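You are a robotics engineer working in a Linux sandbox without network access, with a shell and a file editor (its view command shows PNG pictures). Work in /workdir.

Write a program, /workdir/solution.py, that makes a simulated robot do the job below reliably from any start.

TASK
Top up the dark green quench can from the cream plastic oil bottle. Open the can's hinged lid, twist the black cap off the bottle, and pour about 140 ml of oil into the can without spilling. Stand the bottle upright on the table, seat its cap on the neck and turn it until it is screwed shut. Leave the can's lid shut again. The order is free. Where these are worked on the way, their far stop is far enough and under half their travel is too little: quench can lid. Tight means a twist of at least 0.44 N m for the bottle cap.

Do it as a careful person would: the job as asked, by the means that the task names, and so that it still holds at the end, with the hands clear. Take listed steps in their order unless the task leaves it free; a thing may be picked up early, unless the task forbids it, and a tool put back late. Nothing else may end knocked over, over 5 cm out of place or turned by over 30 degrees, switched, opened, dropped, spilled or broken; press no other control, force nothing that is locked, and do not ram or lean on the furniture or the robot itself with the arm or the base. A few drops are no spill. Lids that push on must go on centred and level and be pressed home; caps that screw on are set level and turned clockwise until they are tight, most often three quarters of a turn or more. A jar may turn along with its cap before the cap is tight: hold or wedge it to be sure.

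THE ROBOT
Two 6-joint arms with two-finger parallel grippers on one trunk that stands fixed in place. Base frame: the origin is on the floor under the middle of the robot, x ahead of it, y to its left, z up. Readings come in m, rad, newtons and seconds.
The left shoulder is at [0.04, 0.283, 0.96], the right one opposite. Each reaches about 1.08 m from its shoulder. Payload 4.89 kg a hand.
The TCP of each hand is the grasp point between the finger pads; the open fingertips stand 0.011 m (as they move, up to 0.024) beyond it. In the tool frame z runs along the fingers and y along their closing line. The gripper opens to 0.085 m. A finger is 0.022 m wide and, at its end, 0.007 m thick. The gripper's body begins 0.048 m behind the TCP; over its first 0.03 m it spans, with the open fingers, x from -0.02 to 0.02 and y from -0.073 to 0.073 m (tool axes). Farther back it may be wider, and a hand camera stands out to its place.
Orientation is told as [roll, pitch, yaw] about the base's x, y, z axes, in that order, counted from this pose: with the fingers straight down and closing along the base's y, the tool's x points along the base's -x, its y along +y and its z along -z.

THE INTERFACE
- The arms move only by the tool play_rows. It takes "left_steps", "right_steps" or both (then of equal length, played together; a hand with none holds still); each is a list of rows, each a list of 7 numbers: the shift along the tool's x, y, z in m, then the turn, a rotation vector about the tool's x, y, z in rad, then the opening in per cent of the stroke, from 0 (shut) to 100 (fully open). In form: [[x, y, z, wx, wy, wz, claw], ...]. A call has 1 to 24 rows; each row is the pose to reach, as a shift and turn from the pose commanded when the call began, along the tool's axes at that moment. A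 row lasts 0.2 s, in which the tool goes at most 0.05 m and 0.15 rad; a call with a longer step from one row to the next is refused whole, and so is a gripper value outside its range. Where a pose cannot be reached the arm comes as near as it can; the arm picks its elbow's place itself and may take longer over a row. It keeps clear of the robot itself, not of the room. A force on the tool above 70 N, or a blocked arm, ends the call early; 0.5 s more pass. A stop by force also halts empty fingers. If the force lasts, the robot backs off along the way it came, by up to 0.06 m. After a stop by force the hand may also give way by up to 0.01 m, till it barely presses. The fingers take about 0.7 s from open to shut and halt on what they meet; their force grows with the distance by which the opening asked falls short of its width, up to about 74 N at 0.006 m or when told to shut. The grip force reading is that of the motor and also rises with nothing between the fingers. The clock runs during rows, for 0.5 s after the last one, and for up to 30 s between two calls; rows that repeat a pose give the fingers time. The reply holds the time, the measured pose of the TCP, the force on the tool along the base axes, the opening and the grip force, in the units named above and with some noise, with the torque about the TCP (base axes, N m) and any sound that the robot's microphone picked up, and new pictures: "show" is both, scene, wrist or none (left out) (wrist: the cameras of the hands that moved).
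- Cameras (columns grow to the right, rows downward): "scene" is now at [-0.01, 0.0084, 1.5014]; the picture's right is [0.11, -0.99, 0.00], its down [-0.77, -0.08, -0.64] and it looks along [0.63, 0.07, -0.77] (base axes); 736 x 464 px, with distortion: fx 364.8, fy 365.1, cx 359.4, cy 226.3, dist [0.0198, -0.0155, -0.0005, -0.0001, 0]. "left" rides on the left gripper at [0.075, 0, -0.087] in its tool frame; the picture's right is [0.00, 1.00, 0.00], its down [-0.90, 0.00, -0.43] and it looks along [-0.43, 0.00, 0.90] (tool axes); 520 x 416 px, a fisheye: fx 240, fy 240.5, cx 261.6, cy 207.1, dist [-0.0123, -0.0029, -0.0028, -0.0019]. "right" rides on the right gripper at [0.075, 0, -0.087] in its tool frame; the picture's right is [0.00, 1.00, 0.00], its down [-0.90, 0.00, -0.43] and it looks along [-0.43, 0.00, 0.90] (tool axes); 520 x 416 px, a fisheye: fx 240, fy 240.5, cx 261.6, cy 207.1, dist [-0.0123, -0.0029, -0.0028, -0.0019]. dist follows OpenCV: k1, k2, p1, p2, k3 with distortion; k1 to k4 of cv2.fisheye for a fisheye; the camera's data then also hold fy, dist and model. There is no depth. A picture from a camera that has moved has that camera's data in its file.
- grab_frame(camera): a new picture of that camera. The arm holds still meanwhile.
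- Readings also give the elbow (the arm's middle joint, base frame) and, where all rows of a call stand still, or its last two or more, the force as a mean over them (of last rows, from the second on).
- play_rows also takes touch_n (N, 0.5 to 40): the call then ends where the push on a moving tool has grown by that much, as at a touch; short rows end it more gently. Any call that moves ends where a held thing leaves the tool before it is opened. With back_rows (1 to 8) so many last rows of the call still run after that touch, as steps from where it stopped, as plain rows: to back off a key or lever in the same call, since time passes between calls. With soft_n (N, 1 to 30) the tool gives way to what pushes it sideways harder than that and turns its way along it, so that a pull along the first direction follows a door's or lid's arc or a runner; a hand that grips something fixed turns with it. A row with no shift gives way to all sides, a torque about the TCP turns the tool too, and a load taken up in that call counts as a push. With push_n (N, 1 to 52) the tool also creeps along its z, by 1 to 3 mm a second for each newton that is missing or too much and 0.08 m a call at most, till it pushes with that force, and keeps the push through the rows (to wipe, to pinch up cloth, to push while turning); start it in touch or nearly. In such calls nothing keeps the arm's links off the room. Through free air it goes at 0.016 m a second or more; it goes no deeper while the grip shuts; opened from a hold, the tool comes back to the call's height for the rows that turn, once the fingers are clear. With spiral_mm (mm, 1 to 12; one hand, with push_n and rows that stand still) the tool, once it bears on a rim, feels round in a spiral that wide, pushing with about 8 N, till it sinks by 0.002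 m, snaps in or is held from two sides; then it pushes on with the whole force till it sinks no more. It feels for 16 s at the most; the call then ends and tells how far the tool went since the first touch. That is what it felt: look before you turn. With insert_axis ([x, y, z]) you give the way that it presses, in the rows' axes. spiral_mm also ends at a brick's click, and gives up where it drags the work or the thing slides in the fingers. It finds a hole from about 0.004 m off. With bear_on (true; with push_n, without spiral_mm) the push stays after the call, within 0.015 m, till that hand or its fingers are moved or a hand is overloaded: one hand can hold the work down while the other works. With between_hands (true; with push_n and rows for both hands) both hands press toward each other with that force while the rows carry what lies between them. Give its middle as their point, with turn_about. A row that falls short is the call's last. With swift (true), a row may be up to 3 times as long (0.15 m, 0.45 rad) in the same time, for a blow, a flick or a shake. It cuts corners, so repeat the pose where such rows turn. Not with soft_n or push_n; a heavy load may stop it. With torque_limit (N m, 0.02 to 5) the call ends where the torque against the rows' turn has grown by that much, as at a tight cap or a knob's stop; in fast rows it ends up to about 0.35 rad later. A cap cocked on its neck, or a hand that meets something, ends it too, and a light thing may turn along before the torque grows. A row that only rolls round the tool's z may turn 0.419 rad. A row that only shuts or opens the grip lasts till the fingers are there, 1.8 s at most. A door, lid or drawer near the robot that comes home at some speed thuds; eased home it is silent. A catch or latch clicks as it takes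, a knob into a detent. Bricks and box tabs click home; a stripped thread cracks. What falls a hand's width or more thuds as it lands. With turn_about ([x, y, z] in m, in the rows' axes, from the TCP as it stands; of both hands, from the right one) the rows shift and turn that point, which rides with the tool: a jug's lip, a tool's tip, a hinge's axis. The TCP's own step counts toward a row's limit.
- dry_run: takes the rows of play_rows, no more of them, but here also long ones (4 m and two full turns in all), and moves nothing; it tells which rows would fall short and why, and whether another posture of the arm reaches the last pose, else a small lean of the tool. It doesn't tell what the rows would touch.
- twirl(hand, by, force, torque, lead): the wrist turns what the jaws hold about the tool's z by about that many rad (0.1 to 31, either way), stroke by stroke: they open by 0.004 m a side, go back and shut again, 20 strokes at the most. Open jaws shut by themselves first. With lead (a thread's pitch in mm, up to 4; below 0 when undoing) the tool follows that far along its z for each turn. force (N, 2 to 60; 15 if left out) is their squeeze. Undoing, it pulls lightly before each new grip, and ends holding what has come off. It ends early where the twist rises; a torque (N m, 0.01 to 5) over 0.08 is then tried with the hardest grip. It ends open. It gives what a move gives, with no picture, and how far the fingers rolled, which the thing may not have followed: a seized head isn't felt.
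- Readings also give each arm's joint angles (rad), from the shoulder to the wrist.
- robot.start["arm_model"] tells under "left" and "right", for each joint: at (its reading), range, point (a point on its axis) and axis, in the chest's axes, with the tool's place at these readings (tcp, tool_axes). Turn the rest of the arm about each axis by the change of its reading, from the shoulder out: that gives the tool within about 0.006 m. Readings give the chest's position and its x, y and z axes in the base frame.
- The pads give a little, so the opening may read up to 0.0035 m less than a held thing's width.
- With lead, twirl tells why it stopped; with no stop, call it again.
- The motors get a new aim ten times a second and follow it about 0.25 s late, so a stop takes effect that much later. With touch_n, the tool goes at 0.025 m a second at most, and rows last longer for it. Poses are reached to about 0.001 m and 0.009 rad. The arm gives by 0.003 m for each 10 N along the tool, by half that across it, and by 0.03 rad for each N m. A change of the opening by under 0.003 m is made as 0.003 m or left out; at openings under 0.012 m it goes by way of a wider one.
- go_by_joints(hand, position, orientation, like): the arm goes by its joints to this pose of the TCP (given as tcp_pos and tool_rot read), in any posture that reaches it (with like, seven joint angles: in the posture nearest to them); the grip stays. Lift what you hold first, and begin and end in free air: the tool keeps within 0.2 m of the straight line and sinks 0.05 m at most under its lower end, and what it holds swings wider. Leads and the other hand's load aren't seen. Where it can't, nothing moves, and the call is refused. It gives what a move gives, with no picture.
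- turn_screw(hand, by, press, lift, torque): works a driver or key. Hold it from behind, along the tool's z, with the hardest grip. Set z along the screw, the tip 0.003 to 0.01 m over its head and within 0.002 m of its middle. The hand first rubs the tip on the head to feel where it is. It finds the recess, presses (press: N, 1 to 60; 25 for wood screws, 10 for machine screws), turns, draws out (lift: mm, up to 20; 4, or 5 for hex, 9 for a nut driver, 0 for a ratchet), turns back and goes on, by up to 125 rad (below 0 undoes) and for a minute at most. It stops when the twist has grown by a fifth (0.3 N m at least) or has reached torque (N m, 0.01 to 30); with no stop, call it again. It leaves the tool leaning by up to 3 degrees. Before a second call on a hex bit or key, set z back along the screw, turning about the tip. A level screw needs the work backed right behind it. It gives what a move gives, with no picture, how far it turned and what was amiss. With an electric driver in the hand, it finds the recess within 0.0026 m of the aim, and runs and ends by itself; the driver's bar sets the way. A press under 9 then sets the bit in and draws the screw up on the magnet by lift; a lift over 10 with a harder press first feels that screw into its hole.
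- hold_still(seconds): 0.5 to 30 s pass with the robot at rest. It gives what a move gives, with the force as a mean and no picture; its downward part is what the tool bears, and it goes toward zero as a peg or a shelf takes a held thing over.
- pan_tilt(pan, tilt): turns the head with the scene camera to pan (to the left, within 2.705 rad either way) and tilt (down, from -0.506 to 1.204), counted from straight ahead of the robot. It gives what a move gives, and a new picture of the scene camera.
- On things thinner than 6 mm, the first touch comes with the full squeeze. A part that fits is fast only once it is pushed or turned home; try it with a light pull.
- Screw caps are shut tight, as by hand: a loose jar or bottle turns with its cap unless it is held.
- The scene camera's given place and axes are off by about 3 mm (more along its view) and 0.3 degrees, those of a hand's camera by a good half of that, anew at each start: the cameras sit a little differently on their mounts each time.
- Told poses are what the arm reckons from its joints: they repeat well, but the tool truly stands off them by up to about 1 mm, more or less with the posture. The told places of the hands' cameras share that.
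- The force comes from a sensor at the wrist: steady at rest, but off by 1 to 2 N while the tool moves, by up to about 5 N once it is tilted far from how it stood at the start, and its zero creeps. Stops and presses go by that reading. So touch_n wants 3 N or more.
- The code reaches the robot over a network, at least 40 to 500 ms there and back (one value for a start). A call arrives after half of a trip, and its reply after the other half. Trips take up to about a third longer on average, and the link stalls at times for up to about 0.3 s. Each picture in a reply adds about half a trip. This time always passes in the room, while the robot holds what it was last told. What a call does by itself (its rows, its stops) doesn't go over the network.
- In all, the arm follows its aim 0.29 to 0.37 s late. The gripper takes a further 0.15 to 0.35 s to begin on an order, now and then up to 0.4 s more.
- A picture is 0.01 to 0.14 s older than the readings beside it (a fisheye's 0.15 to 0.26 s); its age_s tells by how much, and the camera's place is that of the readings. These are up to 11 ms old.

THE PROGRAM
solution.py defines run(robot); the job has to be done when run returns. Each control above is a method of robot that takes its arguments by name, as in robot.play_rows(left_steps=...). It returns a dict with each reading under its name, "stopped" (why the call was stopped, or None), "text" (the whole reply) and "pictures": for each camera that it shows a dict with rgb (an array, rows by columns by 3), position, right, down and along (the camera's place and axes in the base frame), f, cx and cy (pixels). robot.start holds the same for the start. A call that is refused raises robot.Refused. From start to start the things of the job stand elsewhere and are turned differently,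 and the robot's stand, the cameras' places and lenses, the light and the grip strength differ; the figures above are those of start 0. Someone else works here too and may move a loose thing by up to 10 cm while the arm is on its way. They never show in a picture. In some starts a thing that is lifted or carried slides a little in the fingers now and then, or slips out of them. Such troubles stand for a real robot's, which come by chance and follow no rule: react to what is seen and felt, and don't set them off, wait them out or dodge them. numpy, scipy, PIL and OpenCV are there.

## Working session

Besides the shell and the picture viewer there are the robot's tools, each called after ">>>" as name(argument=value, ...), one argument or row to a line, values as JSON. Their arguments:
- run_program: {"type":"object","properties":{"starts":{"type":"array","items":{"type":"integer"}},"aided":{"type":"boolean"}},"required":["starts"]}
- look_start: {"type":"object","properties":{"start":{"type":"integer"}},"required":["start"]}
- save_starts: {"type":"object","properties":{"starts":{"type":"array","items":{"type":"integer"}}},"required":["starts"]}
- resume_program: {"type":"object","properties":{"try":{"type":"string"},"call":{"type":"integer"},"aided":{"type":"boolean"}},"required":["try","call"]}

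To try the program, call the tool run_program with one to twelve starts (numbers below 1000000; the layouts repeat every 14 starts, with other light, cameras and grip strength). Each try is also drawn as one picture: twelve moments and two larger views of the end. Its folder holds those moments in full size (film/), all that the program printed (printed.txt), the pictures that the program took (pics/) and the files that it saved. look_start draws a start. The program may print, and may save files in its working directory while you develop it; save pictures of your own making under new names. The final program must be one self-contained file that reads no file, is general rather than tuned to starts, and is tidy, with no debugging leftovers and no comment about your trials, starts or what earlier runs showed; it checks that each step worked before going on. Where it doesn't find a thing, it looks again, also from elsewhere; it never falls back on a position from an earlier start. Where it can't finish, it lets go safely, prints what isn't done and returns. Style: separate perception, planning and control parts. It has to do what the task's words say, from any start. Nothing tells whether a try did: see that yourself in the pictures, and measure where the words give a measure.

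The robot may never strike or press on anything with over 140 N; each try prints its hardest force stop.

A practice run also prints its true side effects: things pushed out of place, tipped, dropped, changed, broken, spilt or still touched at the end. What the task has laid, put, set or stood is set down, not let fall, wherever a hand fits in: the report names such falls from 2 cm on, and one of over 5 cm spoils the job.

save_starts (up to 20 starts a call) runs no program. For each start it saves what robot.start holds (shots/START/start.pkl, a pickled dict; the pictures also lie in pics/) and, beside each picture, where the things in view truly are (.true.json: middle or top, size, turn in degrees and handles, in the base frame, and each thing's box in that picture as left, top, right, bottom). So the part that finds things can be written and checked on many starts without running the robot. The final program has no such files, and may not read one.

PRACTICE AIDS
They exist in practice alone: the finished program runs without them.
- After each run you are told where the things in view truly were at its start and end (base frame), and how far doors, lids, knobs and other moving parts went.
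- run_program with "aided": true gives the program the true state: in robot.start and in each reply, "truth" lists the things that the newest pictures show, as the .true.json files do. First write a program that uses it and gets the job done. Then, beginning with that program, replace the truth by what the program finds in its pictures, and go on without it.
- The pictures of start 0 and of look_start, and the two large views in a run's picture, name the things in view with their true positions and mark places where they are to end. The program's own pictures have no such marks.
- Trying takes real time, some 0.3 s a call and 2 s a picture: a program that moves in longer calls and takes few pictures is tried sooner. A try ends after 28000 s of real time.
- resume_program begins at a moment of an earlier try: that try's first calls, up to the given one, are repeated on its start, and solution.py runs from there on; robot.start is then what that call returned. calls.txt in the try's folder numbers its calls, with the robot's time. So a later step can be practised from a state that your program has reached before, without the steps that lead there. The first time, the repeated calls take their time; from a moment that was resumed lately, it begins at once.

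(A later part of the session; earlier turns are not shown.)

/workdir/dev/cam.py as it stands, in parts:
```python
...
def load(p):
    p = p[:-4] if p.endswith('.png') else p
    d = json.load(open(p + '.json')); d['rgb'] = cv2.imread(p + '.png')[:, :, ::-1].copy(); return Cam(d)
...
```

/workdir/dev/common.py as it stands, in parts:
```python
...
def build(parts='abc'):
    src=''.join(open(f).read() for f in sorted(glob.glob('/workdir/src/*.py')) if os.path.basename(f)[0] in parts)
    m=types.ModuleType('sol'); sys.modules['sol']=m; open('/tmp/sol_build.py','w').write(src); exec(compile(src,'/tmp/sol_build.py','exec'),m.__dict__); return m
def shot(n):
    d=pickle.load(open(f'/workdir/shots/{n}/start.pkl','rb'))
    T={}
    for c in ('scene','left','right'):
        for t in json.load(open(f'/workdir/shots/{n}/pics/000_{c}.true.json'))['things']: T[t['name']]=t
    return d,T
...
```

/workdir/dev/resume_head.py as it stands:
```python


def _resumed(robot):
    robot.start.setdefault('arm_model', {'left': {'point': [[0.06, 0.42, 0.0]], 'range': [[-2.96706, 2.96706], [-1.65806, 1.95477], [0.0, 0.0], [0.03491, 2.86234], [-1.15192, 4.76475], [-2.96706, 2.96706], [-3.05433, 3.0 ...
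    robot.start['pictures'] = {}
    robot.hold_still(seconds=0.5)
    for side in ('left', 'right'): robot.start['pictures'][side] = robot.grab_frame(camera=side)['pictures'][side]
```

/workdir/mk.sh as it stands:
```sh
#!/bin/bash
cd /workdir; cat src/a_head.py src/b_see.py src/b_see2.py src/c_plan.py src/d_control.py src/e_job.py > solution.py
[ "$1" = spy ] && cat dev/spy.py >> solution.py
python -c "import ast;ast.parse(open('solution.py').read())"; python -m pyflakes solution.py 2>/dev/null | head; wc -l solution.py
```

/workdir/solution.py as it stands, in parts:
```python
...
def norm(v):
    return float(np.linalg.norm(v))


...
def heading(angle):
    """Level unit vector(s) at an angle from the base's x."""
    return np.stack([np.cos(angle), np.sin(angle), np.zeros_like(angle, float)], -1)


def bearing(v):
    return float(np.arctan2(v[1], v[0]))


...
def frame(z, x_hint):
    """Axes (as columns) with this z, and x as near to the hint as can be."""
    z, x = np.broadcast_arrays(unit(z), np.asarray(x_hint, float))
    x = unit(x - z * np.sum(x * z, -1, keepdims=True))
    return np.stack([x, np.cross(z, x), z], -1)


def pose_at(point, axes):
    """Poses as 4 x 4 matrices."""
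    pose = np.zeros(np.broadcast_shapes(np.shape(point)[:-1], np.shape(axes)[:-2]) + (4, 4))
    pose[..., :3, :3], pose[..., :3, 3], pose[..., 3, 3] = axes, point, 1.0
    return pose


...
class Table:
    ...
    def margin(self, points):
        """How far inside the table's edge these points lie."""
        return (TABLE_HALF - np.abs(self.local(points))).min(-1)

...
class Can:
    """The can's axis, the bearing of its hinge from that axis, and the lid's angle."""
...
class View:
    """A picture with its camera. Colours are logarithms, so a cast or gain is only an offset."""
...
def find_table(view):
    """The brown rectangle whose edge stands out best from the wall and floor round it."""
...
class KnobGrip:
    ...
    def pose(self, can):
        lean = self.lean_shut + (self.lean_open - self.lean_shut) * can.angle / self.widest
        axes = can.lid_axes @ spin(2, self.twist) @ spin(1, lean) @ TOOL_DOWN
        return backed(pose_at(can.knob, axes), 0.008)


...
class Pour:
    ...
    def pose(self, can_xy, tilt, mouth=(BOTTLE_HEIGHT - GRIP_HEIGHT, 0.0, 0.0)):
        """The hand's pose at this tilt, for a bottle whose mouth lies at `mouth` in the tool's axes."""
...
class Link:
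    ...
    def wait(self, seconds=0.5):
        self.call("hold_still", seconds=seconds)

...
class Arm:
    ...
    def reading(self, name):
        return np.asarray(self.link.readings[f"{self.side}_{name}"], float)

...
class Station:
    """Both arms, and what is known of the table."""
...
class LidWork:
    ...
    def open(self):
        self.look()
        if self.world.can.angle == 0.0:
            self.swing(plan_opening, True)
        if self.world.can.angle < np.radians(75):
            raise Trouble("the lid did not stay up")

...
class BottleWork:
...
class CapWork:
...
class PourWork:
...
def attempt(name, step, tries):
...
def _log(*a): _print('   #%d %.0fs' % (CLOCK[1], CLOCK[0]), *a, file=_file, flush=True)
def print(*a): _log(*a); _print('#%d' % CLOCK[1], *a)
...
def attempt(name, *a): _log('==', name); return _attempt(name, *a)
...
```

View /workdir/runs/018_start25/film.png

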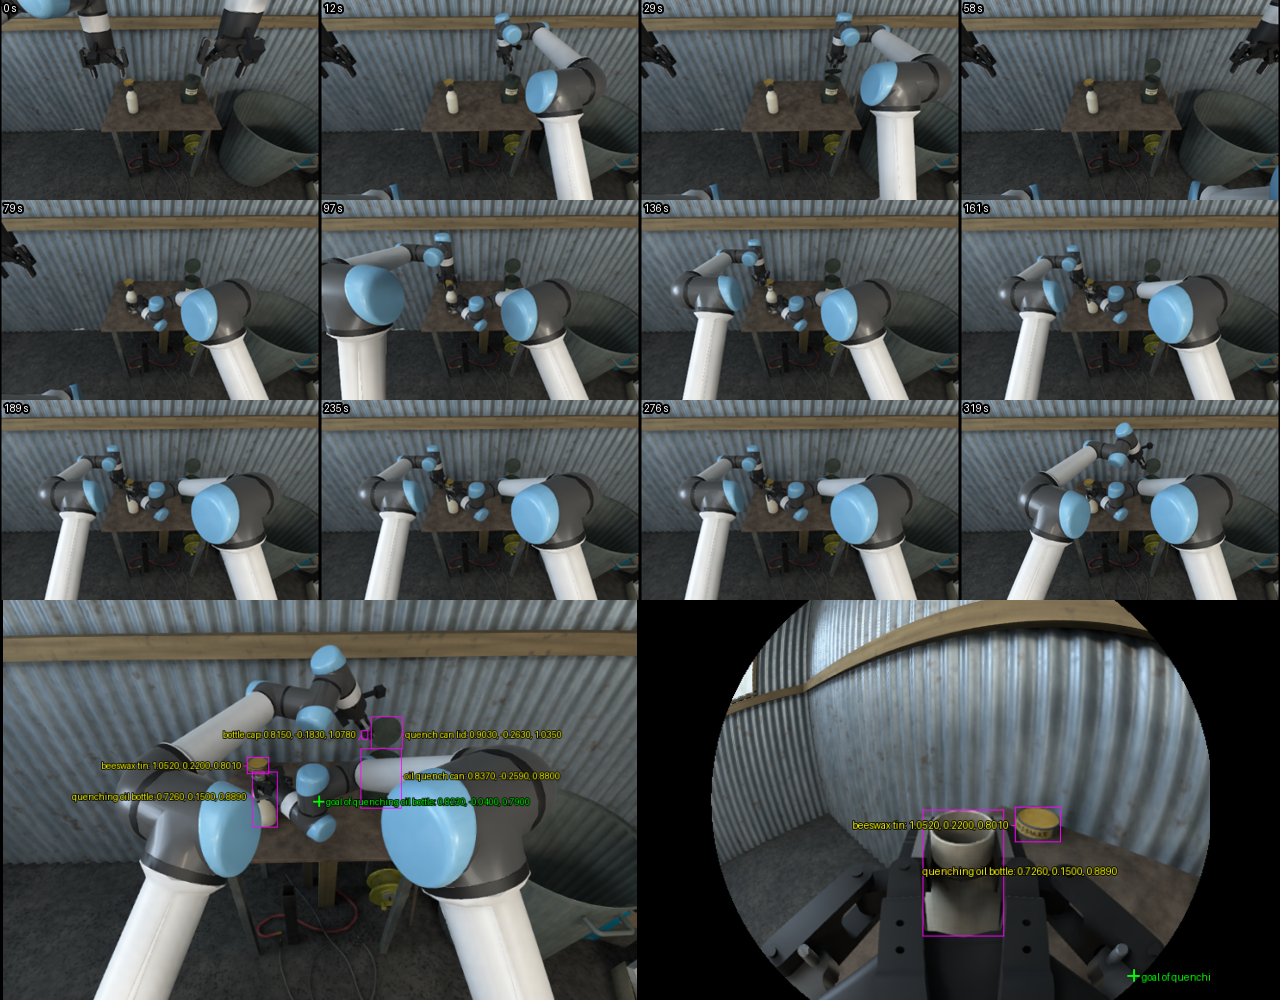

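```bash
cd /workdir; cat > dev/x_neck.py <<'EOF'


def _run(robot):
    _resumed(robot)
    st = Station(robot); w = st.world
    d = pickle.load(open('/workdir/shots/25/start.pkl', 'rb')) if False else None
    lid, bottle = LidWork(st), BottleWork(st); cap = CapWork(st, bottle); oil = PourWork(st, lid, bottle)
    w.table = Table(*TABLE); w.tins = [np.array([1.052, .22])]
    w.can = Can([.837, -.259], HINGE, np.radians(94)); lid.touched = True
    l, r = st.arms; l.opening = r.opening = 0.0
    bottle.holder, bottle.turner = r, l; bottle.capped = False; bottle.at_bottle = True; cap.tight = False
    facing = bearing(r.pose[:3, 2]); bottle.stand = bottle.bench = (r.pose[:2, 3], facing)
    bottle.grip = pose_at([-.1, 0, 0], frame([1, 0, 0], [0, 0, 1]))
    for step in [("pour the oil", oil.pour, 8), ("screw the cap shut", cap.screw_on, 8), ("leave the bottle standing", bottle.let_go, 3), ("shut the lid", lid.shut, 4), ("draw the hands clear", st.rest, 2)]:
        print(step[0], attempt(*step))
    print(oil.poured)
EOF
cd dev; python - <<'EOF'
from common import *
S=build(); d,T=shot(25); t=S.find_table(S.View(d['pictures']['scene'])); lid=T['quench can lid']
h=S.bearing(np.array(lid['pivot'][:2])-lid['handles'][0][:2])
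open('/tmp/consts.py','w').write(f"\nTABLE = ({t.centre.tolist()}, {S.bearing(t.axes[0])})\nHINGE = {h}\n")
print(open('/tmp/consts.py').read(), T['oil quench can']['centre'])
EOF
cd ..; ./mk.sh spy; cat dev/resume_head.py /tmp/consts.py dev/x_neck.py >> solution.py
```

```text
TABLE = ([0.8140000000000003, -0.041999999999999656], 0.0)
HINGE = -0.06731387579270522
 [0.837, -0.259, 0.88]
2018 solution.py
```

>>> resume_program(
  try="018_start25",
  call=63,
  aided=true,
)

```text
start 25: the program ran to its end; ended at 453 s after 171 calls; force stops 0; side effects: none; picture: runs/026_start25/film.png
truly, at the start (base frame, m): quench can lid middle [0.835, -0.259, 0.976], turned to -0.0 degrees (shut 0.0, open 105.0); quenching oil bottle middle [0.724, 0.148, 0.889], turned 157.0 degrees; oil quench can middle [0.837, -0.259, 0.88], turned -94.0 degrees; welding table top [0.823, -0.04, 0.79], turned -90.0 degrees; bottle cap middle [0.724, 0.148, 0.983], turned 157.0 degrees
truly, at the end (base frame, m): quench can lid middle [0.835, -0.259, 0.976], turned to -0.0 degrees (shut 0.0, open 105.0); quenching oil bottle middle [0.72, 0.146, 0.889], turned 144.0 degrees; oil quench can middle [0.837, -0.259, 0.88], turned -94.0 degrees; welding table top [0.823, -0.04, 0.79], turned -90.0 degrees
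truly, parts that move: quench can lid turns from 0 (shut) to 105 (open) degrees: -0 at the start, -0 to 94.4 on the way, -0 at the end
#83 pour the oil True
#139 screw the cap shut True
#146 leave the bottle standing True
#167 shut the lid True
#168 draw the hands clear True
#168 137.77429762972656
```

```bash
cd /workdir; cut -c1-200 runs/026_start25/log.txt | grep -v plan_tilt
```

```text
   #0 140s == pour the oil
   #8 158s spot_bottle [-0.5 -1. ] at [726.5 150. ]
   #12 164s see_standing_bottle [0.2 1.4]
   #15 168s see_standing_bottle [0.1 0.7]
   #18 172s see_held_bottle grip [ 1.5 -0.6 -1. ] pitch -1.4 err [0.1 0.3 0.6]
   #23 177s see_held_bottle grip [ 1.5 -0.1  0.6] pitch -1.4 err [0.1 0.7 0.6]
   #27 185s see_held_bottle grip [ 1.6 -0.1  0.8] pitch -2.3 err [0.6 0.8 1. ]
   #31 191s see_held_bottle grip [ 1.4 -0.3  0.5] pitch -1.6 err [0.1 0.1 0.7]
   #36 200s see_held_bottle grip [-0.9 -0.2 -0.3] pitch -2.1 err [0.4 0.3 0.7]
   #36 200s see_oil_depth 31.74
   #40 204s see_held_bottle grip [-0.8 -0.1 -0.2] pitch -2.2 err [0.7 0.4 0.1]
   #40 204s see_oil_depth 31.74
   #44 208s see_held_bottle grip [-0.9 -0.2 -0.3] pitch -2.1 err [-0.3  0.4  0.8]
   #44 208s see_oil_depth 32.00
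   #73 255s see_held_bottle grip [-1.5 -0.2 -3.9] pitch -4.1 err [0.2 0.7 0.5]
   #73 255s see_oil_depth 14.11
   #77 259s see_held_bottle grip [-1.7 -0.1 -4.2] pitch -3.3 err [0.2 0.4 0.4]
   #77 259s see_oil_depth 14.01
   #81 263s see_held_bottle grip [-1.6 -0.2 -4.1] pitch -3.5 err [0.3 0.6 0.3]
   #81 263s see_oil_depth 14.18
   #83 269s pour the oil True
   #83 269s == screw the cap shut
   #86 274s see_held_bottle grip [-1.3 -0.1 -3.8] pitch -3.9 err [0.5 0.9 0.8]
   #89 283s [play_rows] ["stopped in row 11 (right hand): the force on the tool changed by as much as was asked; the commanded pose now lies on the row's line, as far along as the tool got"]
   #93 287s see_held_bottle grip [-1.9 -0.6 -6. ] pitch -5.0 err [-0.3  0.1  0.8]
   #98 293s see_held_bottle grip [ 1.2 -0.2  2.1] pitch -2.3 err [0.9 0.6 0.9]
   #101 298s see_bottle_top [2.7 2.6] cap in hand [ 0.1 -0.7 15. ] tilt 1
   #104 302s see_bottle_top [0.1 1.7] cap in hand [ 0.1  0.5 14.5] tilt 1
   #110 313s [play_rows] ["stopped in row 11 (left hand): the force on the tool changed by as much as was asked; the commanded pose now lies on the row's line, as far along as the tool got"]
   #112 314s see_cap_gap 15.4 cap [  1.   3. 107.]
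   #113 321s [play_rows] ['the left tool went since the first touch: [-0.0007, -0.0028, -0.0096]', 'stopped in row 2 (left hand): it sank and bears again, or is held from two sides; the commanded pose
   #115 322s see_cap_gap 5.8 cap [ 1.  0. 98.]
   #121 330s see_bottle_top [3.1 2.4] cap in hand [73.9  1.6 67.2] tilt 0
   #124 335s see_bottle_top [0.6 1.6] cap in hand [74.4 -0.8 66.7] tilt 0
   #133 378s [twirl] ['fingers rolled: 4.416', 'strokes: 4', 'stopped: the twist at the wrist rose to the torque asked for']
   #139 384s see_cap_gap 2.0 cap [ 0.  0. 95.]
   #139 384s screw the cap shut True
   #139 384s == leave the bottle standing
   #146 395s see_standing_bottle [0.3 1.8]
   #146 395s leave the bottle standing True
   #146 395s == shut the lid
   #153 410s see_can ('[1.5 1.1]', 'hinge -0.2 angle 94.0 true 94.4')
   #161 438s [play_rows] ['heard: thud']
   #167 448s see_can ('[ 0.4 -0.1]', 'hinge 0.1 angle 0.0 true -0.0')
   #167 448s shut the lid True
   #167 448s == draw the hands clear
   #168 453s draw the hands clear True
   #168 453s 137.77429762972656
```

```bash
cd /workdir; grep -H -E "heard|FORCE" runs/025_*/log.txt runs/019_*/log.txt | cut -c1-200; sed -n 155,168p runs/026_start25/calls.txt; tail -25 runs/026_start25/calls.txt
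```

```text
runs/025_start25/log.txt:   #199 398s [play_rows] ['heard: thud']
runs/025_start35/log.txt:   #205 497s [play_rows] ['heard: thud']
runs/025_start36/log.txt:   #197 407s [play_rows] ['heard: thud']
runs/025_start37/log.txt:   #144 286s [play_rows] ['heard: thud', 'stopped in row 12 (left hand): the held thing left the tool; the commanded pose is now the measured one']
runs/025_start37/log.txt:   #276 590s [play_rows] ['heard: thud']
runs/025_start42/log.txt:   #195 464s [play_rows] ['heard: thud']
runs/019_start31/log.txt:   #30 67s FORCE right [10.3 -0.9  2. ]
runs/019_start31/log.txt:   #33 71s FORCE right [10.6 -0.4  1.9]
runs/019_start31/log.txt:   #36 74s FORCE right [ 9.9 -1.1  2.2]
runs/019_start31/log.txt:   #39 77s FORCE right [10.3 -1.5  2.1]
runs/019_start31/log.txt:   #40 79s FORCE right [10.  -1.4  2.1]
runs/019_start31/log.txt:   #47 90s FORCE right [10.4 -1.1  2. ]
runs/019_start31/log.txt:   #50 95s FORCE right [10.4 -0.6  1.8]
runs/019_start31/log.txt:   #53 100s FORCE right [10.  -0.7  1.7]
runs/019_start31/log.txt:   #55 102s FORCE right [10.2 -0.5  1.6]
runs/019_start31/log.txt:   #56 104s FORCE right [ 9.8 -0.7  2.1]
runs/019_start31/log.txt:   #60 132s FORCE right [11.   0.1  2. ]
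runs/019_start31/log.txt:   #61 137s FORCE right [10.4 -0.4  2.4]
runs/019_start31/log.txt:   #62 139s FORCE right [10.3 -0.8  2.2]
runs/019_start31/log.txt:   #63 141s FORCE right [10.7 -0.5 -2.6]
runs/019_start31/log.txt:   #66 145s FORCE right [10.6  0.  -1.6]
runs/019_start31/log.txt:   #69 149s FORCE right [11.1 -0.6 -2.2]
runs/019_start31/log.txt:   #70 152s FORCE right [10.6 -0.7 -1.6]
runs/019_start31/log.txt:   #74 156s FORCE right [10.5 -1.3 -1.3]
runs/019_start31/log.txt:   #78 160s FORCE right [10.8 -0.9 -1.9]
runs/019_start31/log.txt:   #82 164s FORCE right [10.9 -1.6 -1.7]
runs/019_start31/log.txt:   #83 166s FORCE right [10.9 -1.5 -1.7]
runs/019_start31/log.txt:   #84 167s FORCE right [11.3 -0.6 -1.8]
runs/019_start31/log.txt:   #85 169s FORCE right [10.8 -0.8 -2.1]
runs/019_start31/log.txt:   #86 171s FORCE right [11.  -1.1 -1.8]
runs/019_start31/log.txt:   #87 173s FORCE right [11.2 -0.3 -2.3]
runs/019_start31/log.txt:   #88 174s FORCE right [10.8 -0.7 -2.5]
runs/019_start31/log.txt:   #89 176s FORCE right [11.1 -1.2 -2.7]
runs/019_start31/log.txt:   #90 178s FORCE right [10.8 -0.5 -1.6]
runs/019_start31/log.txt:   #91 180s FORCE right [10.8 -0.2 -1.9]
runs/019_start31/log.txt:   #92 182s FORCE right [10.7 -1.1 -2. ]
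runs/019_start31/log.txt:   #93 184s FORCE right [10.4 -1.3 -1.7]
runs/019_start31/log.txt:   #94 185s FORCE right [10.8 -0.9 -2.4]
runs/019_start31/log.txt:   #95 187s FORCE right [10.4 -1.1 -1.9]
runs/019_start31/log.txt:   #96 188s FORCE right [10.3 -0.2 -1.3]
runs/019_start31/log.txt:   #97 190s FORCE right [10.1 -0.2 -1.2]
runs/019_start31/log.txt:   #98 191s FORCE right [10.4 -0.4 -1.1]
runs/019_start31/log.txt:   #99 193s FORCE right [10.2 -0.1 -1.2]
runs/019_start31/log.txt:   #100 195s FORCE right [11.1 -0.2 -1.2]
runs/019_start31/log.txt:   #101 196s FORCE right [11.2 -0.1 -1.5]
runs/019_start31/log.txt:   #102 198s FORCE right [11.2 -0.2 -1.3]
runs/019_start31/log.txt:   #103 199s FORCE right [11.1 -0.2 -1.6]
runs/019_start31/log.txt:   #104 201s FORCE right [11.3 -0.2 -1.5]
runs/019_start31/log.txt:   #105 203s FORCE right [11.3 -0.3 -1.6]
runs/019_start31/log.txt:   #106 204s FORCE right [11.2 -0.4 -1.4]
runs/019_start31/log.txt:   #107 206s FORCE right [11.  -0.1 -1.5]
runs/019_start31/log.txt:   #108 207s FORCE right [10.7 -0.4 -0.9]
runs/019_start31/log.txt:   #109 209s FORCE right [11.1 -1.3 -0.9]
runs/019_start31/log.txt:   #110 210s FORCE right [10.4 -1.1 -1.1]
runs/019_start31/log.txt:   #111 212s FORCE right [10.7 -0.6 -0.5]
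runs/019_start31/log.txt:   #115 216s FORCE right [11.  -0.6 -1.2]
runs/019_start31/log.txt:   #119 220s FORCE right [10.3 -0.4 -0.7]
runs/019_start31/log.txt:   #123 228s FORCE right [11.1 -0.5 -0.4]
runs/019_start31/log.txt:   #124 230s FORCE right [11.1 -0.1 -0.7]
runs/019_start31/log.txt:   #125 232s FORCE right [10.5 -0.5 -0.6]
runs/019_start31/log.txt:   #128 235s FORCE right [10.9 -0.7 -1. ]
runs/019_start31/log.txt:   #129 239s FORCE right [10.3 -1.3 -0.4]
runs/019_start31/log.txt:   #130 242s FORCE right [10.6 -0.8 -1.2]
runs/019_start31/log.txt:   #131 244s FORCE right [10.5 -1.2  1.8]
runs/019_start31/log.txt:   #135 248s FORCE right [ 9.9 -0.7  1.6]
runs/019_start31/log.txt:   #140 256s FORCE right [10.8 -0.1  1.9]
runs/019_start31/log.txt:   #143 261s FORCE right [10.  -1.6  1.9]
runs/019_start31/log.txt:   #146 267s FORCE right [10.3 -1.1  2. ]
runs/019_start31/log.txt:   #147 270s FORCE right [10.5 -0.8  1.9]
runs/019_start31/log.txt:   #149 272s FORCE right [10.1 -1.3  2.3]
runs/019_start31/log.txt:   #151 274s FORCE right [10.3 -1.2  2.1]
runs/019_start31/log.txt:   #152 279s FORCE right [ 9.8 -1.4  2.2]
runs/019_start31/log.txt:   #155 282s FORCE right [ 9.9 -0.6  1.9]
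runs/019_start31/log.txt:   #157 284s FORCE right [10.1 -0.7  2. ]
runs/019_start31/log.txt:   #159 292s FORCE right [ 9.7 -0.5  2.6]
runs/019_start31/log.txt:   #162 297s FORCE right [10.  -0.7  2.1]
runs/019_start31/log.txt:   #165 302s FORCE right [ 9.9 -0.8  2.3]
runs/019_start31/log.txt:   #166 304s FORCE right [ 9.9 -0.8  2.3]
runs/019_start31/log.txt:   #168 306s FORCE right [ 9.9 -0.9  2.1]
runs/019_start31/log.txt:   #171 311s FORCE right [10.  -0.7  1.8]
runs/019_start31/log.txt:   #175 343s FORCE right [10.8 -1.9  2.1]
runs/019_start31/log.txt:   #177 345s FORCE right [10.7 -1.6  2.5]
runs/019_start31/log.txt:   #180 350s FORCE right [11.  -1.6  2.3]
runs/019_start31/log.txt:   #181 351s FORCE right [11.4 -1.1  2. ]
runs/019_start31/log.txt:   #182 353s FORCE right [10.9 -0.7  2.1]
runs/019_start31/log.txt:   #184 356s FORCE right [11.  -0.4  1.9]
runs/019_start31/log.txt:   #187 361s FORCE right [11.2 -0.5  2.5]
runs/019_start31/log.txt:   #188 362s FORCE right [10.3 -1.3  2.1]
runs/019_start34/log.txt:   #217 501s [play_rows] ['heard: thud']
155 283.1 s play_rows
156 285.2 s play_rows
157 286.3 s hold_still
158 287.4 s hold_still
159 287.5 s grab_frame
160 289.1 s play_rows
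161 291.2 s play_rows
162 292.3 s hold_still
163 293.4 s hold_still
164 293.6 s grab_frame
165 296.4 s play_rows
166 297.5 s hold_still
167 297.6 s grab_frame
168 301.4 s play_rows
210 393.6 s play_rows
211 394.7 s hold_still
212 394.8 s grab_frame
213 398.7 s play_rows
214 399.6 s play_rows
215 403.2 s go_by_joints
216 408.0 s play_rows
217 409.0 s play_rows
218 410.1 s hold_still
219 410.2 s grab_frame
220 416.4 s play_rows
221 417.6 s play_rows
222 420.3 s play_rows
223 422.4 s play_rows
224 423.5 s hold_still
225 428.2 s play_rows
226 432.9 s play_rows
227 437.7 s play_rows
228 440.2 s play_rows
229 441.3 s hold_still
230 442.6 s play_rows
231 446.8 s play_rows
232 447.9 s hold_still
233 448.0 s grab_frame
234 452.7 s play_rows
```

```bash
cd /workdir; cat > dev/x_moved.py <<'EOF'


_rng = [None]; _once = set()
def _off(xy, w, others):
    for _ in range(200):
        new = xy + _rng[0].uniform(.06, .1) * heading(_rng[0].uniform(0, 7))[:2]
        if w.table.margin(new) > .06 and all(norm(new - o) > .13 for o in others + w.tins): return new
def _first(k):
    if k in _once: return False
    _once.add(k); return True
MODE = [0]
_survey = Station.survey
def _s(self):
    _survey(self); w = self.world
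    seed = int(1e5 * self.link.robot.start['left_tcp_pos'][0] + 1e5 * w.bottle[0]); _rng[0] = np.random.default_rng(seed); MODE[0] = seed % 2
    if MODE[0] == 0: w.can = Can(_off(w.can.xy, w, [w.bottle])); print('HOOK can before look', w.can.xy * 1000)
Station.survey = _s
_swing = LidWork.swing
def _sw(self, planner, opening):
    w = self.world
    if MODE[0] == 1 and _first(('swing', opening)): w.can = Can(_off(w.can.xy, w, [w.bottle]), w.can.hinge, w.can.angle); print('HOOK can before swing', opening, w.can.xy * 1000)
    _swing(self, planner, opening)
LidWork.swing = _sw
_find = BottleWork.find
def _f(self):
    _find(self); w = self.world
    if _first('find'): w.bottle = _off(w.bottle, w, [w.can.xy]); print('HOOK bottle', w.bottle * 1000)
BottleWork.find = _f
_approach = PourWork.approach
def _weigh(self):
    self.station.link.wait(1.0); self.station.link.wait(4.0); h = self.bottle.holder; f = h.reading('ft_force'); _log('WEIGHT %.3f' % f[2]); return f[2]
def _a(self):
    w = self.world
    if MODE[0] == 0 and _first('pour'): w.can = Can(_off(w.can.xy, w, [w.bottle]), w.can.hinge, w.can.angle); print('HOOK can before pour', w.can.xy * 1000)
    _approach(self)
    self.w0 = _weigh(self)
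PourWork.approach = _a
_tilt = PourWork.tilt_to
def _t(self, tilt):
    _tilt(self, tilt)
    if tilt == 0.0: print('lost weight %.0f g, gauge %.0f ml' % ((_weigh(self) - self.w0) / 9.81e-3, self.poured))
PourWork.tilt_to = _t
EOF
./mk.sh spy; cat dev/x_moved.py >> solution.py
```

```text
2018 solution.py
```

>>> run_program(
  starts=[45,46,47,48,49,50,51,52],
  aided=true,
)

```text
start 45: the program ran to its end; ended at 490 s after 242 calls; force stops 0; side effects: none; picture: runs/027_start45/film.png
truly, at the start (base frame, m): quench can lid middle [0.805, -0.194, 0.976], turned to -0.0 degrees (shut 0.0, open 105.0); quenching oil bottle middle [0.709, 0.07, 0.889], turned 27.0 degrees; oil quench can middle [0.807, -0.194, 0.88], turned -87.0 degrees; bottle cap middle [0.709, 0.07, 0.983], turned 27.0 degrees
truly, at the end (base frame, m): quench can lid middle [0.805, -0.195, 0.976], turned to -0.0 degrees (shut 0.0, open 105.0); quenching oil bottle middle [0.707, 0.07, 0.889], turned 27.0 degrees; oil quench can middle [0.807, -0.194, 0.88], turned -87.0 degrees; welding table top [0.723, 0.06, 0.79], turned -90.0 degrees
truly, parts that move: quench can lid turns from 0 (shut) to 105 (open) degrees: -0 at the start, -0 to 95.9 on the way, -0 at the end
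#7 HOOK can before swing True [ 884.1 -207.4]
#10 Trouble while trying to open the lid: the knob is no longer where it was.
#37 HOOK bottle [645.7 102.6]
#43 Trouble while trying to take the cap off: the bottle is no longer where it was.
#143 lost weight 61 g, gauge 136 ml
#212 HOOK can before swing False [ 798.9 -103.2]
#220 Trouble while trying to shut the lid: the fingers missed the knob.
#242 Poured about 136 ml. The job is done.

start 46: the program ran to its end; ended at 1001 s after 562 calls; force stops 1, the hardest at 70 N; side effects: none; picture: runs/027_start46/film.png
truly, at the start (base frame, m): quench can lid middle [0.736, -0.297, 0.976], turned to -0.0 degrees (shut 0.0, open 105.0); quenching oil bottle middle [0.708, -0.113, 0.889], turned 161.0 degrees; oil quench can middle [0.736, -0.295, 0.88], turned 11.0 degrees; welding table top [0.723, 0.01, 0.79], turned -90.0 degrees; bottle cap middle [0.708, -0.113, 0.983], turned 161.0 degrees
truly, at the end (base frame, m): quench can lid middle [0.762, -0.318, 0.976], turned to -0.0 degrees (shut 0.0, open 105.0); quenching oil bottle middle [0.642, -0.076, 0.889], turned 166.0 degrees; oil quench can middle [0.761, -0.316, 0.88], turned 20.0 degrees; welding table top [0.723, 0.01, 0.79], turned -90.0 degrees
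truly, parts that move: quench can lid turns from 0 (shut) to 105 (open) degrees: -0 at the start, -0 to 105 on the way, -0 at the end
#4 HOOK can before look [ 815. -267.]
#28 HOOK bottle [ 793.  -121.3]
#31 Trouble while trying to take the cap off: the right arm did not get there (stopped in row 15 (right hand): the force on the tool passed its limit at 70 N (the readings are from after the stop); the commanded pose is now the measured one).
#85 HOOK can before pour [ 804.  -272.4]
#96 Trouble while trying to pour the oil: the can is no longer where it was.
#154 lost weight 0 g, gauge 0 ml
#155 Trouble while trying to pour the oil: the oil's level is not to be made out.
#199 lost weight -71 g, gauge 0 ml
#200 Trouble while trying to pour the oil: the oil's level is not to be made out.
#244 Trouble while trying to pour the oil: the can is not to be made out from above.
#295 lost weight -31 g, gauge 0 ml
#296 Trouble while trying to pour the oil: the oil's level is not to be made out.
#351 lost weight -82 g, gauge 0 ml
#352 Trouble while trying to pour the oil: the oil's level is not to be made out.
#419 lost weight -31 g, gauge 0 ml
#420 Trouble while trying to pour the oil: the oil's level is not to be made out.
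#486 lost weight 10 g, gauge 0 ml
#487 Trouble while trying to pour the oil: the oil's level is not to be made out.
#562 Poured about 0 ml. Not done: pour the oil.

start 47: the program ran to its end; ended at 501 s after 250 calls; force stops 0; side effects: none; picture: runs/027_start47/film.png
truly, at the start (base frame, m): quench can lid middle [0.734, -0.261, 0.976], turned to -0.0 degrees (shut 0.0, open 105.0); quenching oil bottle middle [0.519, 0.108, 0.889], turned 33.0 degrees; oil quench can middle [0.735, -0.263, 0.88], turned -163.0 degrees; welding table top [0.723, 0.01, 0.79], turned -90.0 degrees; bottle cap middle [0.519, 0.108, 0.983], turned 33.0 degrees
truly, at the end (base frame, m): quench can lid middle [0.735, -0.261, 0.976], turned to -0.0 degrees (shut 0.0, open 105.0); quenching oil bottle middle [0.517, 0.112, 0.889], turned 35.0 degrees; oil quench can middle [0.735, -0.263, 0.88], turned -163.0 degrees; welding table top [0.723, 0.01, 0.79], turned -90.0 degrees; bottle cap middle [0.517, 0.112, 0.984], turned 90.0 degrees
truly, parts that move: quench can lid turns from 0 (shut) to 105 (open) degrees: -0 at the start, -0 to 105 on the way, -0 at the end
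#4 HOOK can before look [ 825.5 -214.8]
#28 HOOK bottle [567.8 164.9]
#34 Trouble while trying to take the cap off: the bottle is no longer where it was.
#68 HOOK can before pour [ 805.7 -287.3]
#77 Trouble while trying to pour the oil: the can is no longer where it was.
#164 lost weight 122 g, gauge 133 ml
#250 Poured about 133 ml. The job is done.

start 48: the program ran to its end; ended at 350 s after 161 calls; force stops 0; side effects: oil bottle tipped; picture: runs/027_start48/film.png
truly, at the start (base frame, m): quench can lid middle [0.889, -0.145, 0.976], turned to -0.0 degrees (shut 0.0, open 105.0); quenching oil bottle middle [0.542, 0.04, 0.889], turned -13.0 degrees; oil quench can middle [0.891, -0.146, 0.88], turned -131.0 degrees; welding table top [0.772, -0.04, 0.79], turned -90.0 degrees; bottle cap middle [0.542, 0.04, 0.983], turned -13.0 degrees
truly, at the end (base frame, m): quench can lid middle [0.889, -0.145, 0.976], turned to -0.0 degrees (shut 0.0, open 105.0); quenching oil bottle middle [0.537, 0.172, 0.825], turned 12.0 degrees; oil quench can middle [0.891, -0.146, 0.88], turned -131.0 degrees; welding table top [0.772, -0.04, 0.79], turned -90.0 degrees
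truly, parts that move: quench can lid turns from 0 (shut) to 105 (open) degrees: -0 at the start, -0 to 105 on the way, -0 at the end
#4 HOOK can before look [ 980.2 -189.6]
#32 HOOK bottle [604.3  95.8]
#38 Trouble while trying to take the cap off: the bottle is not before the hand.
#57 Trouble while trying to take the cap off: the bottle is not before the hand.
#77 Trouble while trying to take the cap off: the bottle is not before the hand.
#97 Trouble while trying to take the cap off: the bottle is not before the hand.
#117 Trouble while trying to take the cap off: the bottle is not before the hand.
#137 Trouble while trying to take the cap off: the bottle is not before the hand.
#161 Poured about 0 ml. Not done: take the cap off; pour the oil.

start 49: the program ran to its end; ended at 516 s after 267 calls; force stops 0; side effects: none; picture: runs/027_start49/film.png
truly, at the start (base frame, m): quench can lid middle [0.829, -0.263, 0.976], turned to -0.0 degrees (shut 0.0, open 105.0); quenching oil bottle middle [0.701, 0.049, 0.889], turned -127.0 degrees; oil quench can middle [0.831, -0.262, 0.88], turned -70.0 degrees; welding table top [0.822, -0.24, 0.79], turned -90.0 degrees
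truly, at the end (base frame, m): quench can lid middle [0.829, -0.263, 0.976], turned to -0.0 degrees (shut 0.0, open 105.0); quenching oil bottle middle [0.699, 0.049, 0.889], turned -125.0 degrees; oil quench can middle [0.831, -0.262, 0.88], turned -70.0 degrees; welding table top [0.822, -0.24, 0.79], turned -90.0 degrees
truly, parts that move: quench can lid turns from 0 (shut) to 105 (open) degrees: -0 at the start, -0 to 94.7 on the way, -0 at the end
#4 HOOK can before look [ 873.8 -198.2]
#34 HOOK bottle [625.   58.4]
#40 Trouble while trying to take the cap off: the bottle is no longer where it was.
#78 HOOK can before pour [ 764.6 -204.3]
#87 Trouble while trying to pour the oil: the can is no longer where it was.
#181 lost weight 133 g, gauge 148 ml
#267 Poured about 148 ml. The job is done.

start 50: the program ran to its end; ended at 564 s after 258 calls; force stops 0; side effects: none; picture: runs/027_start50/film.png
truly, at the start (base frame, m): quench can lid middle [0.579, -0.275, 0.976], turned to -0.0 degrees (shut 0.0, open 105.0); quenching oil bottle middle [0.543, -0.001, 0.889], turned 134.0 degrees; oil quench can middle [0.579, -0.277, 0.88], turned 178.0 degrees; welding table top [0.722, -0.04, 0.79], turned -90.0 degrees; bottle cap middle [0.543, -0.001, 0.983], turned 134.0 degrees
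truly, at the end (base frame, m): quench can lid middle [0.579, -0.275, 0.976], turned to -0.0 degrees (shut 0.0, open 105.0); quenching oil bottle middle [0.539, 0.002, 0.889], turned 126.0 degrees; oil quench can middle [0.579, -0.277, 0.88], turned 178.0 degrees; welding table top [0.722, -0.04, 0.79], turned -90.0 degrees; bottle cap middle [0.539, 0.002, 0.983], turned -177.0 degrees
truly, parts that move: quench can lid turns from 0 (shut) to 105 (open) degrees: -0 at the start, -0 to 105 on the way, -0 at the end
#4 HOOK can before look [ 553.8 -337.3]
#28 HOOK bottle [605.1  54.3]
#34 Trouble while trying to take the cap off: the bottle is no longer where it was.
#68 HOOK can before pour [ 648.3 -318.5]
#73 The bottle has slid in the fingers; gripping it anew.
#92 Trouble while trying to pour the oil: the can is no longer where it was.
#177 lost weight 31 g, gauge 146 ml
#258 Poured about 146 ml. The job is done.

start 51: the program ran to its end; ended at 978 s after 469 calls; force stops 0; side effects: none; picture: runs/027_start51/film.png
truly, at the start (base frame, m): quench can lid middle [0.853, -0.069, 0.976], turned to -0.0 degrees (shut 0.0, open 105.0); quenching oil bottle middle [0.584, 0.104, 0.889], turned 169.0 degrees; oil quench can middle [0.852, -0.067, 0.88], turned 45.0 degrees; welding table top [0.772, -0.04, 0.79], turned -90.0 degrees; bottle cap middle [0.584, 0.104, 0.983], turned 169.0 degrees
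truly, at the end (base frame, m): quench can lid middle [0.829, -0.076, 0.976], turned to -0.0 degrees (shut 0.0, open 105.0); quenching oil bottle middle [0.582, 0.103, 0.889], turned 154.0 degrees; oil quench can middle [0.828, -0.075, 0.88], turned 62.0 degrees; welding table top [0.772, -0.04, 0.79], turned -90.0 degrees
truly, parts that move: quench can lid turns from 0 (shut) to 105 (open) degrees: -0 at the start, -0 to 105 on the way, -0 at the end
#4 HOOK can before look [962.9 -56.9]
#32 HOOK bottle [573.7 179.7]
#38 Trouble while trying to take the cap off: the bottle is no longer where it was.
#72 HOOK can before pour [ 824.8 -127.4]
#81 Trouble while trying to pour the oil: the can is no longer where it was.
#128 lost weight 0 g, gauge 0 ml
#129 Trouble while trying to pour the oil: the oil's level is not to be made out.
#173 lost weight -31 g, gauge 0 ml
#174 Trouble while trying to pour the oil: the oil's level is not to be made out.
#217 lost weight -20 g, gauge 0 ml
#218 Trouble while trying to pour the oil: the oil's level is not to be made out.
#262 lost weight 0 g, gauge 0 ml
#263 Trouble while trying to pour the oil: the oil's level is not to be made out.
#306 lost weight -20 g, gauge 0 ml
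#307 Trouble while trying to pour the oil: the oil's level is not to be made out.
#351 lost weight -20 g, gauge 0 ml
#352 Trouble while trying to pour the oil: the oil's level is not to be made out.
#395 lost weight -31 g, gauge 0 ml
#396 Trouble while trying to pour the oil: the oil's level is not to be made out.
#469 Poured about 0 ml. Not done: pour the oil.

start 52: the program ran to its end; ended at 531 s after 274 calls; force stops 0; side effects: none; picture: runs/027_start52/film.png
truly, at the start (base frame, m): quench can lid middle [0.877, -0.239, 0.976], turned to -0.0 degrees (shut 0.0, open 105.0); quenching oil bottle middle [0.536, -0.051, 0.889], turned -10.0 degrees; oil quench can middle [0.875, -0.238, 0.88], turned 74.0 degrees; welding table top [0.723, 0.01, 0.79], turned -90.0 degrees; bottle cap middle [0.536, -0.051, 0.983], turned -10.0 degrees
truly, at the end (base frame, m): quench can lid middle [0.877, -0.238, 0.976], turned to -0.0 degrees (shut 0.0, open 105.0); quenching oil bottle middle [0.535, -0.051, 0.889], turned -5.0 degrees; oil quench can middle [0.875, -0.238, 0.88], turned 74.0 degrees; welding table top [0.723, 0.01, 0.79], turned -90.0 degrees
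truly, parts that move: quench can lid turns from 0 (shut) to 105 (open) degrees: -0 at the start, -0 to 105 on the way, -0 at the end
#4 HOOK can before look [ 867.6 -166.3]
#32 HOOK bottle [555.6  13.4]
#38 Trouble while trying to take the cap off: the bottle is no longer where it was.
#72 HOOK can before pour [ 797.3 -195.1]
#81 Trouble while trying to pour the oil: the can is no longer where it was.
#185 lost weight 143 g, gauge 131 ml
#274 Poured about 131 ml. The job is done.
```

```bash
cd /workdir; cat > /tmp/chk.py <<'EOF'
import glob,pickle,numpy as np
for f in sorted(glob.glob('/workdir/runs/0*/spy.pkl')):
    if '027_' in f or '026_' in f: continue
    S=pickle.load(open(f,'rb')); out=[]
    for name in ('quenching oil bottle','oil quench can','beeswax tin'):
        last=None
        for s in S:
            if name=='quenching oil bottle' and s.get('width',1)<.075 and s.get('width',1)>.06: break
            if name in s['T']:
                c=np.array(s['T'][name]['centre'][:2])
                if last is not None and np.linalg.norm(c-last)>.012: out.append((name,s['call'],s['label'],(c-last).round(3).tolist()))
                last=c
    if out: print(f.split('/')[-2],out)
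print('done')
EOF
python /tmp/chk.py; grep -v -E "plan_tilt|FORCE" runs/027_start51/log.txt | cut -c1-190 | sed -n 18,70p
```

```text
done
   #55 120s see_held_bottle grip [ 0.6 -0.5  1.3] pitch -0.2 err [-0.8  1.8  0.6]
   #58 126s see_bottle_top [0.  1.4] cap in hand [74.8  0.9 69.6] tilt 0
   #61 132s see_bottle_top [0.3 0.9] cap in hand [73.6 -0.6 70.3] tilt 0
   #70 172s [twirl] ['fingers rolled: -5.76', 'strokes: 3', 'stopped: it has come off its thread and is still held']
   #72 176s == pour the oil
   #72 176s HOOK can before pour [ 824.8 -127.4]
   #77 186s see_held_bottle grip [ 0.7 -0.8  1.4] pitch -1.1 err [-0.   1.6  0.7]
   #81 195s Trouble while trying to pour the oil: the can is no longer where it was.
   #85 204s see_held_bottle grip [-0.5 -0.6  0.4] pitch -1.6 err [-0.6  1.7  0.6]
   #88 214s [play_rows] ["stopped in row 9 (right hand): the force on the tool changed by as much as was asked; the commanded pose now lies on the row's line, as far along as the tool got"]
   #92 218s see_held_bottle grip [-1.1 -0.4 -2.2] pitch -1.7 err [-0.9  1.3  0.4]
   #97 225s see_held_bottle grip [-0.2 -0.7  1. ] pitch -0.5 err [-0.8  0.8  0.5]
   #98 230s [play_rows] ['heard: thud']
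   #100 232s see_can ('[1.3 2.3]', 'hinge -0.2 angle 0.0 true -0.0')
   #103 236s see_can ('[1.  2.7]', 'hinge 0.1 angle 0.0 true -0.0')
   #107 245s see_held_bottle grip [-0.1 -0.7  1.6] pitch -1.2 err [-0.4  1.5  1. ]
   #110 250s see_held_bottle grip [-0.3 -0.6  1.3] pitch -0.6 err [-0.6  1.4  0.5]
   #113 260s WEIGHT -1.800
   #117 267s see_held_bottle grip [-0.9 -0.5  0.2] pitch -1.4 err [-0.2  1.3  0.6]
   #117 267s see_oil_depth NONE
   #121 272s see_held_bottle grip [-0.9 -0.4  0. ] pitch -1.2 err [0.3 0.6 0.4]
   #121 272s see_oil_depth NONE
   #125 276s see_held_bottle grip [-0.9 -0.5  0. ] pitch -1.2 err [-0.8  0.9  0.8]
   #125 276s see_oil_depth NONE
   #128 288s WEIGHT -1.800
   #128 288s lost weight 0 g, gauge 0 ml
   #129 290s Trouble while trying to pour the oil: the oil's level is not to be made out.
   #132 294s see_held_bottle grip [-0.5 -0.5  0.8] pitch -2.1 err [0.2 2.  0.4]
   #135 303s [play_rows] ["stopped in row 10 (right hand): the force on the tool changed by as much as was asked; the commanded pose now lies on the row's line, as far along as the tool got"
   #139 308s see_held_bottle grip [-1.6 -0.  -2.1] pitch -2.4 err [-0.7  0.8  0.5]
   #144 315s see_held_bottle grip [ 0.7 -0.5  1.2] pitch -1.1 err [-0.2  1.6  0.6]
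   #148 323s see_can ('[1.  2.9]', 'hinge -0.2 angle 0.0 true -0.0')
   #152 332s see_held_bottle grip [ 0.7 -0.7  1.1] pitch -1.2 err [0.  1.3 0.7]
   #155 337s see_held_bottle grip [ 0.5 -0.7  1.1] pitch -0.8 err [0.1 1.6 0.9]
   #158 347s WEIGHT -1.000
   #162 354s see_held_bottle grip [ 0.4 -0.6  0.7] pitch -0.4 err [-0.4  1.2  1. ]
   #162 354s see_oil_depth NONE
   #166 359s see_held_bottle grip [ 0.3 -0.7  0.4] pitch -0.2 err [-0.7  1.4  0.7]
   #166 359s see_oil_depth NONE
   #170 364s see_held_bottle grip [ 0.3 -0.6  0.5] pitch -0.2 err [-0.9  0.6  0.9]
   #170 364s see_oil_depth NONE
   #173 375s WEIGHT -1.300
   #173 375s lost weight -31 g, gauge 0 ml
   #174 377s Trouble while trying to pour the oil: the oil's level is not to be made out.
   #177 381s see_held_bottle grip [ 0.6 -0.6  1.1] pitch -1.0 err [0.1 1.1 0.5]
   #180 390s [play_rows] ["stopped in row 10 (right hand): the force on the tool changed by as much as was asked; the commanded pose now lies on the row's line, as far along as the tool got"
   #184 395s see_held_bottle grip [-0.1 -0.3 -0.9] pitch -1.2 err [-0.4  1.4  0.4]
   #189 402s see_held_bottle grip [ 0.5 -0.5  1.7] pitch -1.1 err [0.1 1.3 0.9]
   #192 409s see_can ('[1.3 2.8]', 'hinge 0.1 angle 0.0 true -0.0')
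   #196 419s see_held_bottle grip [ 0.4 -0.7  1.6] pitch -1.1 err [-0.8  1.5  1.1]
   #199 423s see_held_bottle grip [ 0.2 -0.6  1.3] pitch -0.8 err [0.1 2.  0.9]
   #202 433s WEIGHT -0.800
   #206 440s see_held_bottle grip [ 0.  -0.5  0.9] pitch -0.5 err [-0.5  0.7  0.7]
```

```bash
cd /workdir; grep -v -E "plan_tilt" runs/027_start46/log.txt | cut -c1-190 | sed -n 1,75p
```

```text
   #0 0s == find the can and the bottle
   #4 6s spot_can [6.8 1.4] at [ 743.  -293.5]
   #4 6s spot_bottle [3.  5.5] at [ 711.  -107.5]
   #4 6s HOOK can before look [ 815. -267.]
   #4 6s == open the lid
   #7 12s see_can ('[-0.  -0.6]', 'hinge 0.6 angle 0.0 true -0.0')
   #10 18s see_can ('[-0.4 -0.2]', 'hinge -0.4 angle 0.0 true -0.0')
   #25 55s see_can ('[0.8 2.8]', 'hinge 0.5 angle 101.9 true 105.0')
   #25 55s == take the cap off
   #28 61s spot_bottle [3.  5.5] at [ 711.  -107.5]
   #28 61s HOOK bottle [ 793.  -121.3]
   #31 69s [play_rows] ['stops so far: 1, the hardest at 70 N', 'stopped in row 15 (right hand): the force on the tool passed its limit at 70 N (the readings are from after the stop); the co
   #31 69s Trouble while trying to take the cap off: the right arm did not get there (stopped in row 15 (right hand): the force on the tool passed its limit at 70 N (the readings are from af
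   #35 75s spot_bottle [10.   4.5] at [ 715.  -111.5]
   #39 80s see_standing_bottle [-0.   0.9]
   #42 83s see_standing_bottle [0.1 1. ]
   #45 87s see_held_bottle grip [-0.8 -0.8 -0.7] pitch 0.8 err [-0.5  0.9 -0.1]
   #50 92s see_held_bottle grip [-0.7 -0.4  0.4] pitch 0.4 err [0.5 0.9 0.1]
   #53 95s see_held_bottle grip [-0.7 -0.4  0.4] pitch 0.7 err [ 0.2  0.  -0.1]
   #56 99s see_held_bottle grip [-0.7 -0.3  0. ] pitch 0.5 err [-0.1  0.5  0.7]
   #59 107s [play_rows] ['stops so far: 1, the hardest at 70 N', "stopped in row 11 (right hand): the force on the tool changed by as much as was asked; the commanded pose now lies on the ro
   #63 111s see_held_bottle grip [-1.   0.2  0.3] pitch 1.5 err [-0.4 -0.1  0.1]
   #68 117s see_held_bottle grip [-0.  -0.2  1.1] pitch 0.6 err [ 0.1 -0.2  0.2]
   #71 123s see_bottle_top [ 0.6 -0.3] cap in hand [76.4 -0.4 69.9] tilt 0
   #74 128s see_bottle_top [ 0.6 -0.4] cap in hand [75.6  0.6 70.7] tilt 0
   #83 165s [twirl] ['stops so far: 1, the hardest at 70 N', 'fingers rolled: -5.76', 'strokes: 3', 'stopped: it has come off its thread and is still held']
   #85 168s == pour the oil
   #85 168s HOOK can before pour [ 804.  -272.4]
   #91 178s see_held_bottle grip [ 0.4 -0.1  2.1] pitch -0.8 err [0.4 1.1 0.3]
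   #92 183s [play_rows] ['heard: thud', 'stops so far: 1, the hardest at 70 N']
   #96 187s Trouble while trying to pour the oil: the can is no longer where it was.
   #101 196s see_held_bottle grip [ 0.1 -0.3  1.8] pitch 0.8 err [0.9 0.6 0.8]
   #104 204s [play_rows] ['stops so far: 1, the hardest at 70 N', "stopped in row 10 (right hand): the force on the tool changed by as much as was asked; the commanded pose now lies on the r
   #108 209s see_held_bottle grip [-0.3 -0.5 -0.1] pitch 1.0 err [-0.2  0.6  0.3]
   #113 214s see_held_bottle grip [-0.1 -0.2  1.1] pitch 0.1 err [ 0.1  0.7 -0.1]
   #118 224s see_can NONE
   #123 235s spot_can [13.9 -2. ] at [ 775.  -317.5]
   #128 243s see_can ('[ 0.6 -0.8]', 'hinge 0.2 angle 0.0 true -0.0')
   #132 250s see_held_bottle grip [ 0.2 -0.2  1.8] pitch -0.7 err [0.6 0.6 0.1]
   #136 255s see_held_bottle grip [ 0.  -0.2  1.5] pitch -0.2 err [0.6 0.5 0.2]
   #139 264s WEIGHT -1.800
   #143 270s see_held_bottle grip [-0.2 -0.3  1.2] pitch 0.5 err [ 0.3  0.1 -0. ]
   #143 270s see_oil_depth NONE
   #147 274s see_held_bottle grip [-0.3 -0.4  0.9] pitch 0.7 err [ 0.3  0.4 -0.1]
   #147 274s see_oil_depth NONE
   #151 277s see_held_bottle grip [-0.2 -0.3  1.2] pitch 0.4 err [ 0.8  0.4 -0. ]
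   #151 277s see_oil_depth NONE
   #154 288s WEIGHT -1.800
   #154 288s lost weight 0 g, gauge 0 ml
   #155 289s Trouble while trying to pour the oil: the oil's level is not to be made out.
   #158 293s see_held_bottle grip [ 0.2 -0.2  1.8] pitch -0.6 err [ 0.2  0.2 -0. ]
   #161 301s [play_rows] ['stops so far: 1, the hardest at 70 N', "stopped in row 10 (right hand): the force on the tool changed by as much as was asked; the commanded pose now lies on the r
   #165 305s see_held_bottle grip [-0.5 -0.4 -0.5] pitch -0.2 err [-0.2  0.1 -0. ]
   #170 311s see_held_bottle grip [-0.2 -0.1  1.5] pitch -0.3 err [0.6 0.9 0.3]
   #173 316s see_can ('[ 0.5 -1. ]', 'hinge 0.8 angle 0.0 true -0.0')
   #177 323s see_held_bottle grip [-0.2 -0.2  1.6] pitch -0.7 err [1.3 1.3 0.5]
   #181 328s see_held_bottle grip [-0.2 -0.4  1.7] pitch -0.6 err [0.6 0.1 0.4]
   #184 336s WEIGHT -1.700
   #188 342s see_held_bottle grip [-0.4 -0.3  1.1] pitch 0.1 err [-0.1  0.5  0.5]
   #188 342s see_oil_depth NONE
   #192 346s see_held_bottle grip [-0.6 -0.4  1. ] pitch 0.4 err [-0.2  0.6 -0.1]
   #192 346s see_oil_depth NONE
   #196 350s see_held_bottle grip [-0.5 -0.4  0.9] pitch 0.3 err [ 0.1 -0.2  0.5]
   #196 350s see_oil_depth NONE
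   #199 360s WEIGHT -2.400
   #199 360s lost weight -71 g, gauge 0 ml
   #200 362s Trouble while trying to pour the oil: the oil's level is not to be made out.
   #203 365s see_held_bottle grip [-0.2 -0.2  1.6] pitch -0.8 err [0.5 0.9 0.7]
   #206 374s [play_rows] ['stops so far: 1, the hardest at 70 N', "stopped in row 11 (right hand): the force on the tool changed by as much as was asked; the commanded pose now lies on the r
   #210 378s see_held_bottle grip [-0.6 -0.3 -0.3] pitch -0.3 err [-0.2 -0.1  0.1]
   #215 383s see_held_bottle grip [ 0.4 -0.2  1.6] pitch -0.3 err [0.2 0.5 0.2]
   #219 389s see_can NONE
   #224 400s spot_can [15.9 -4. ] at [ 777.  -319.5]
   #229 408s see_can NONE
   #234 418s spot_can [17.9 -4. ] at [ 779.  -319.5]
```

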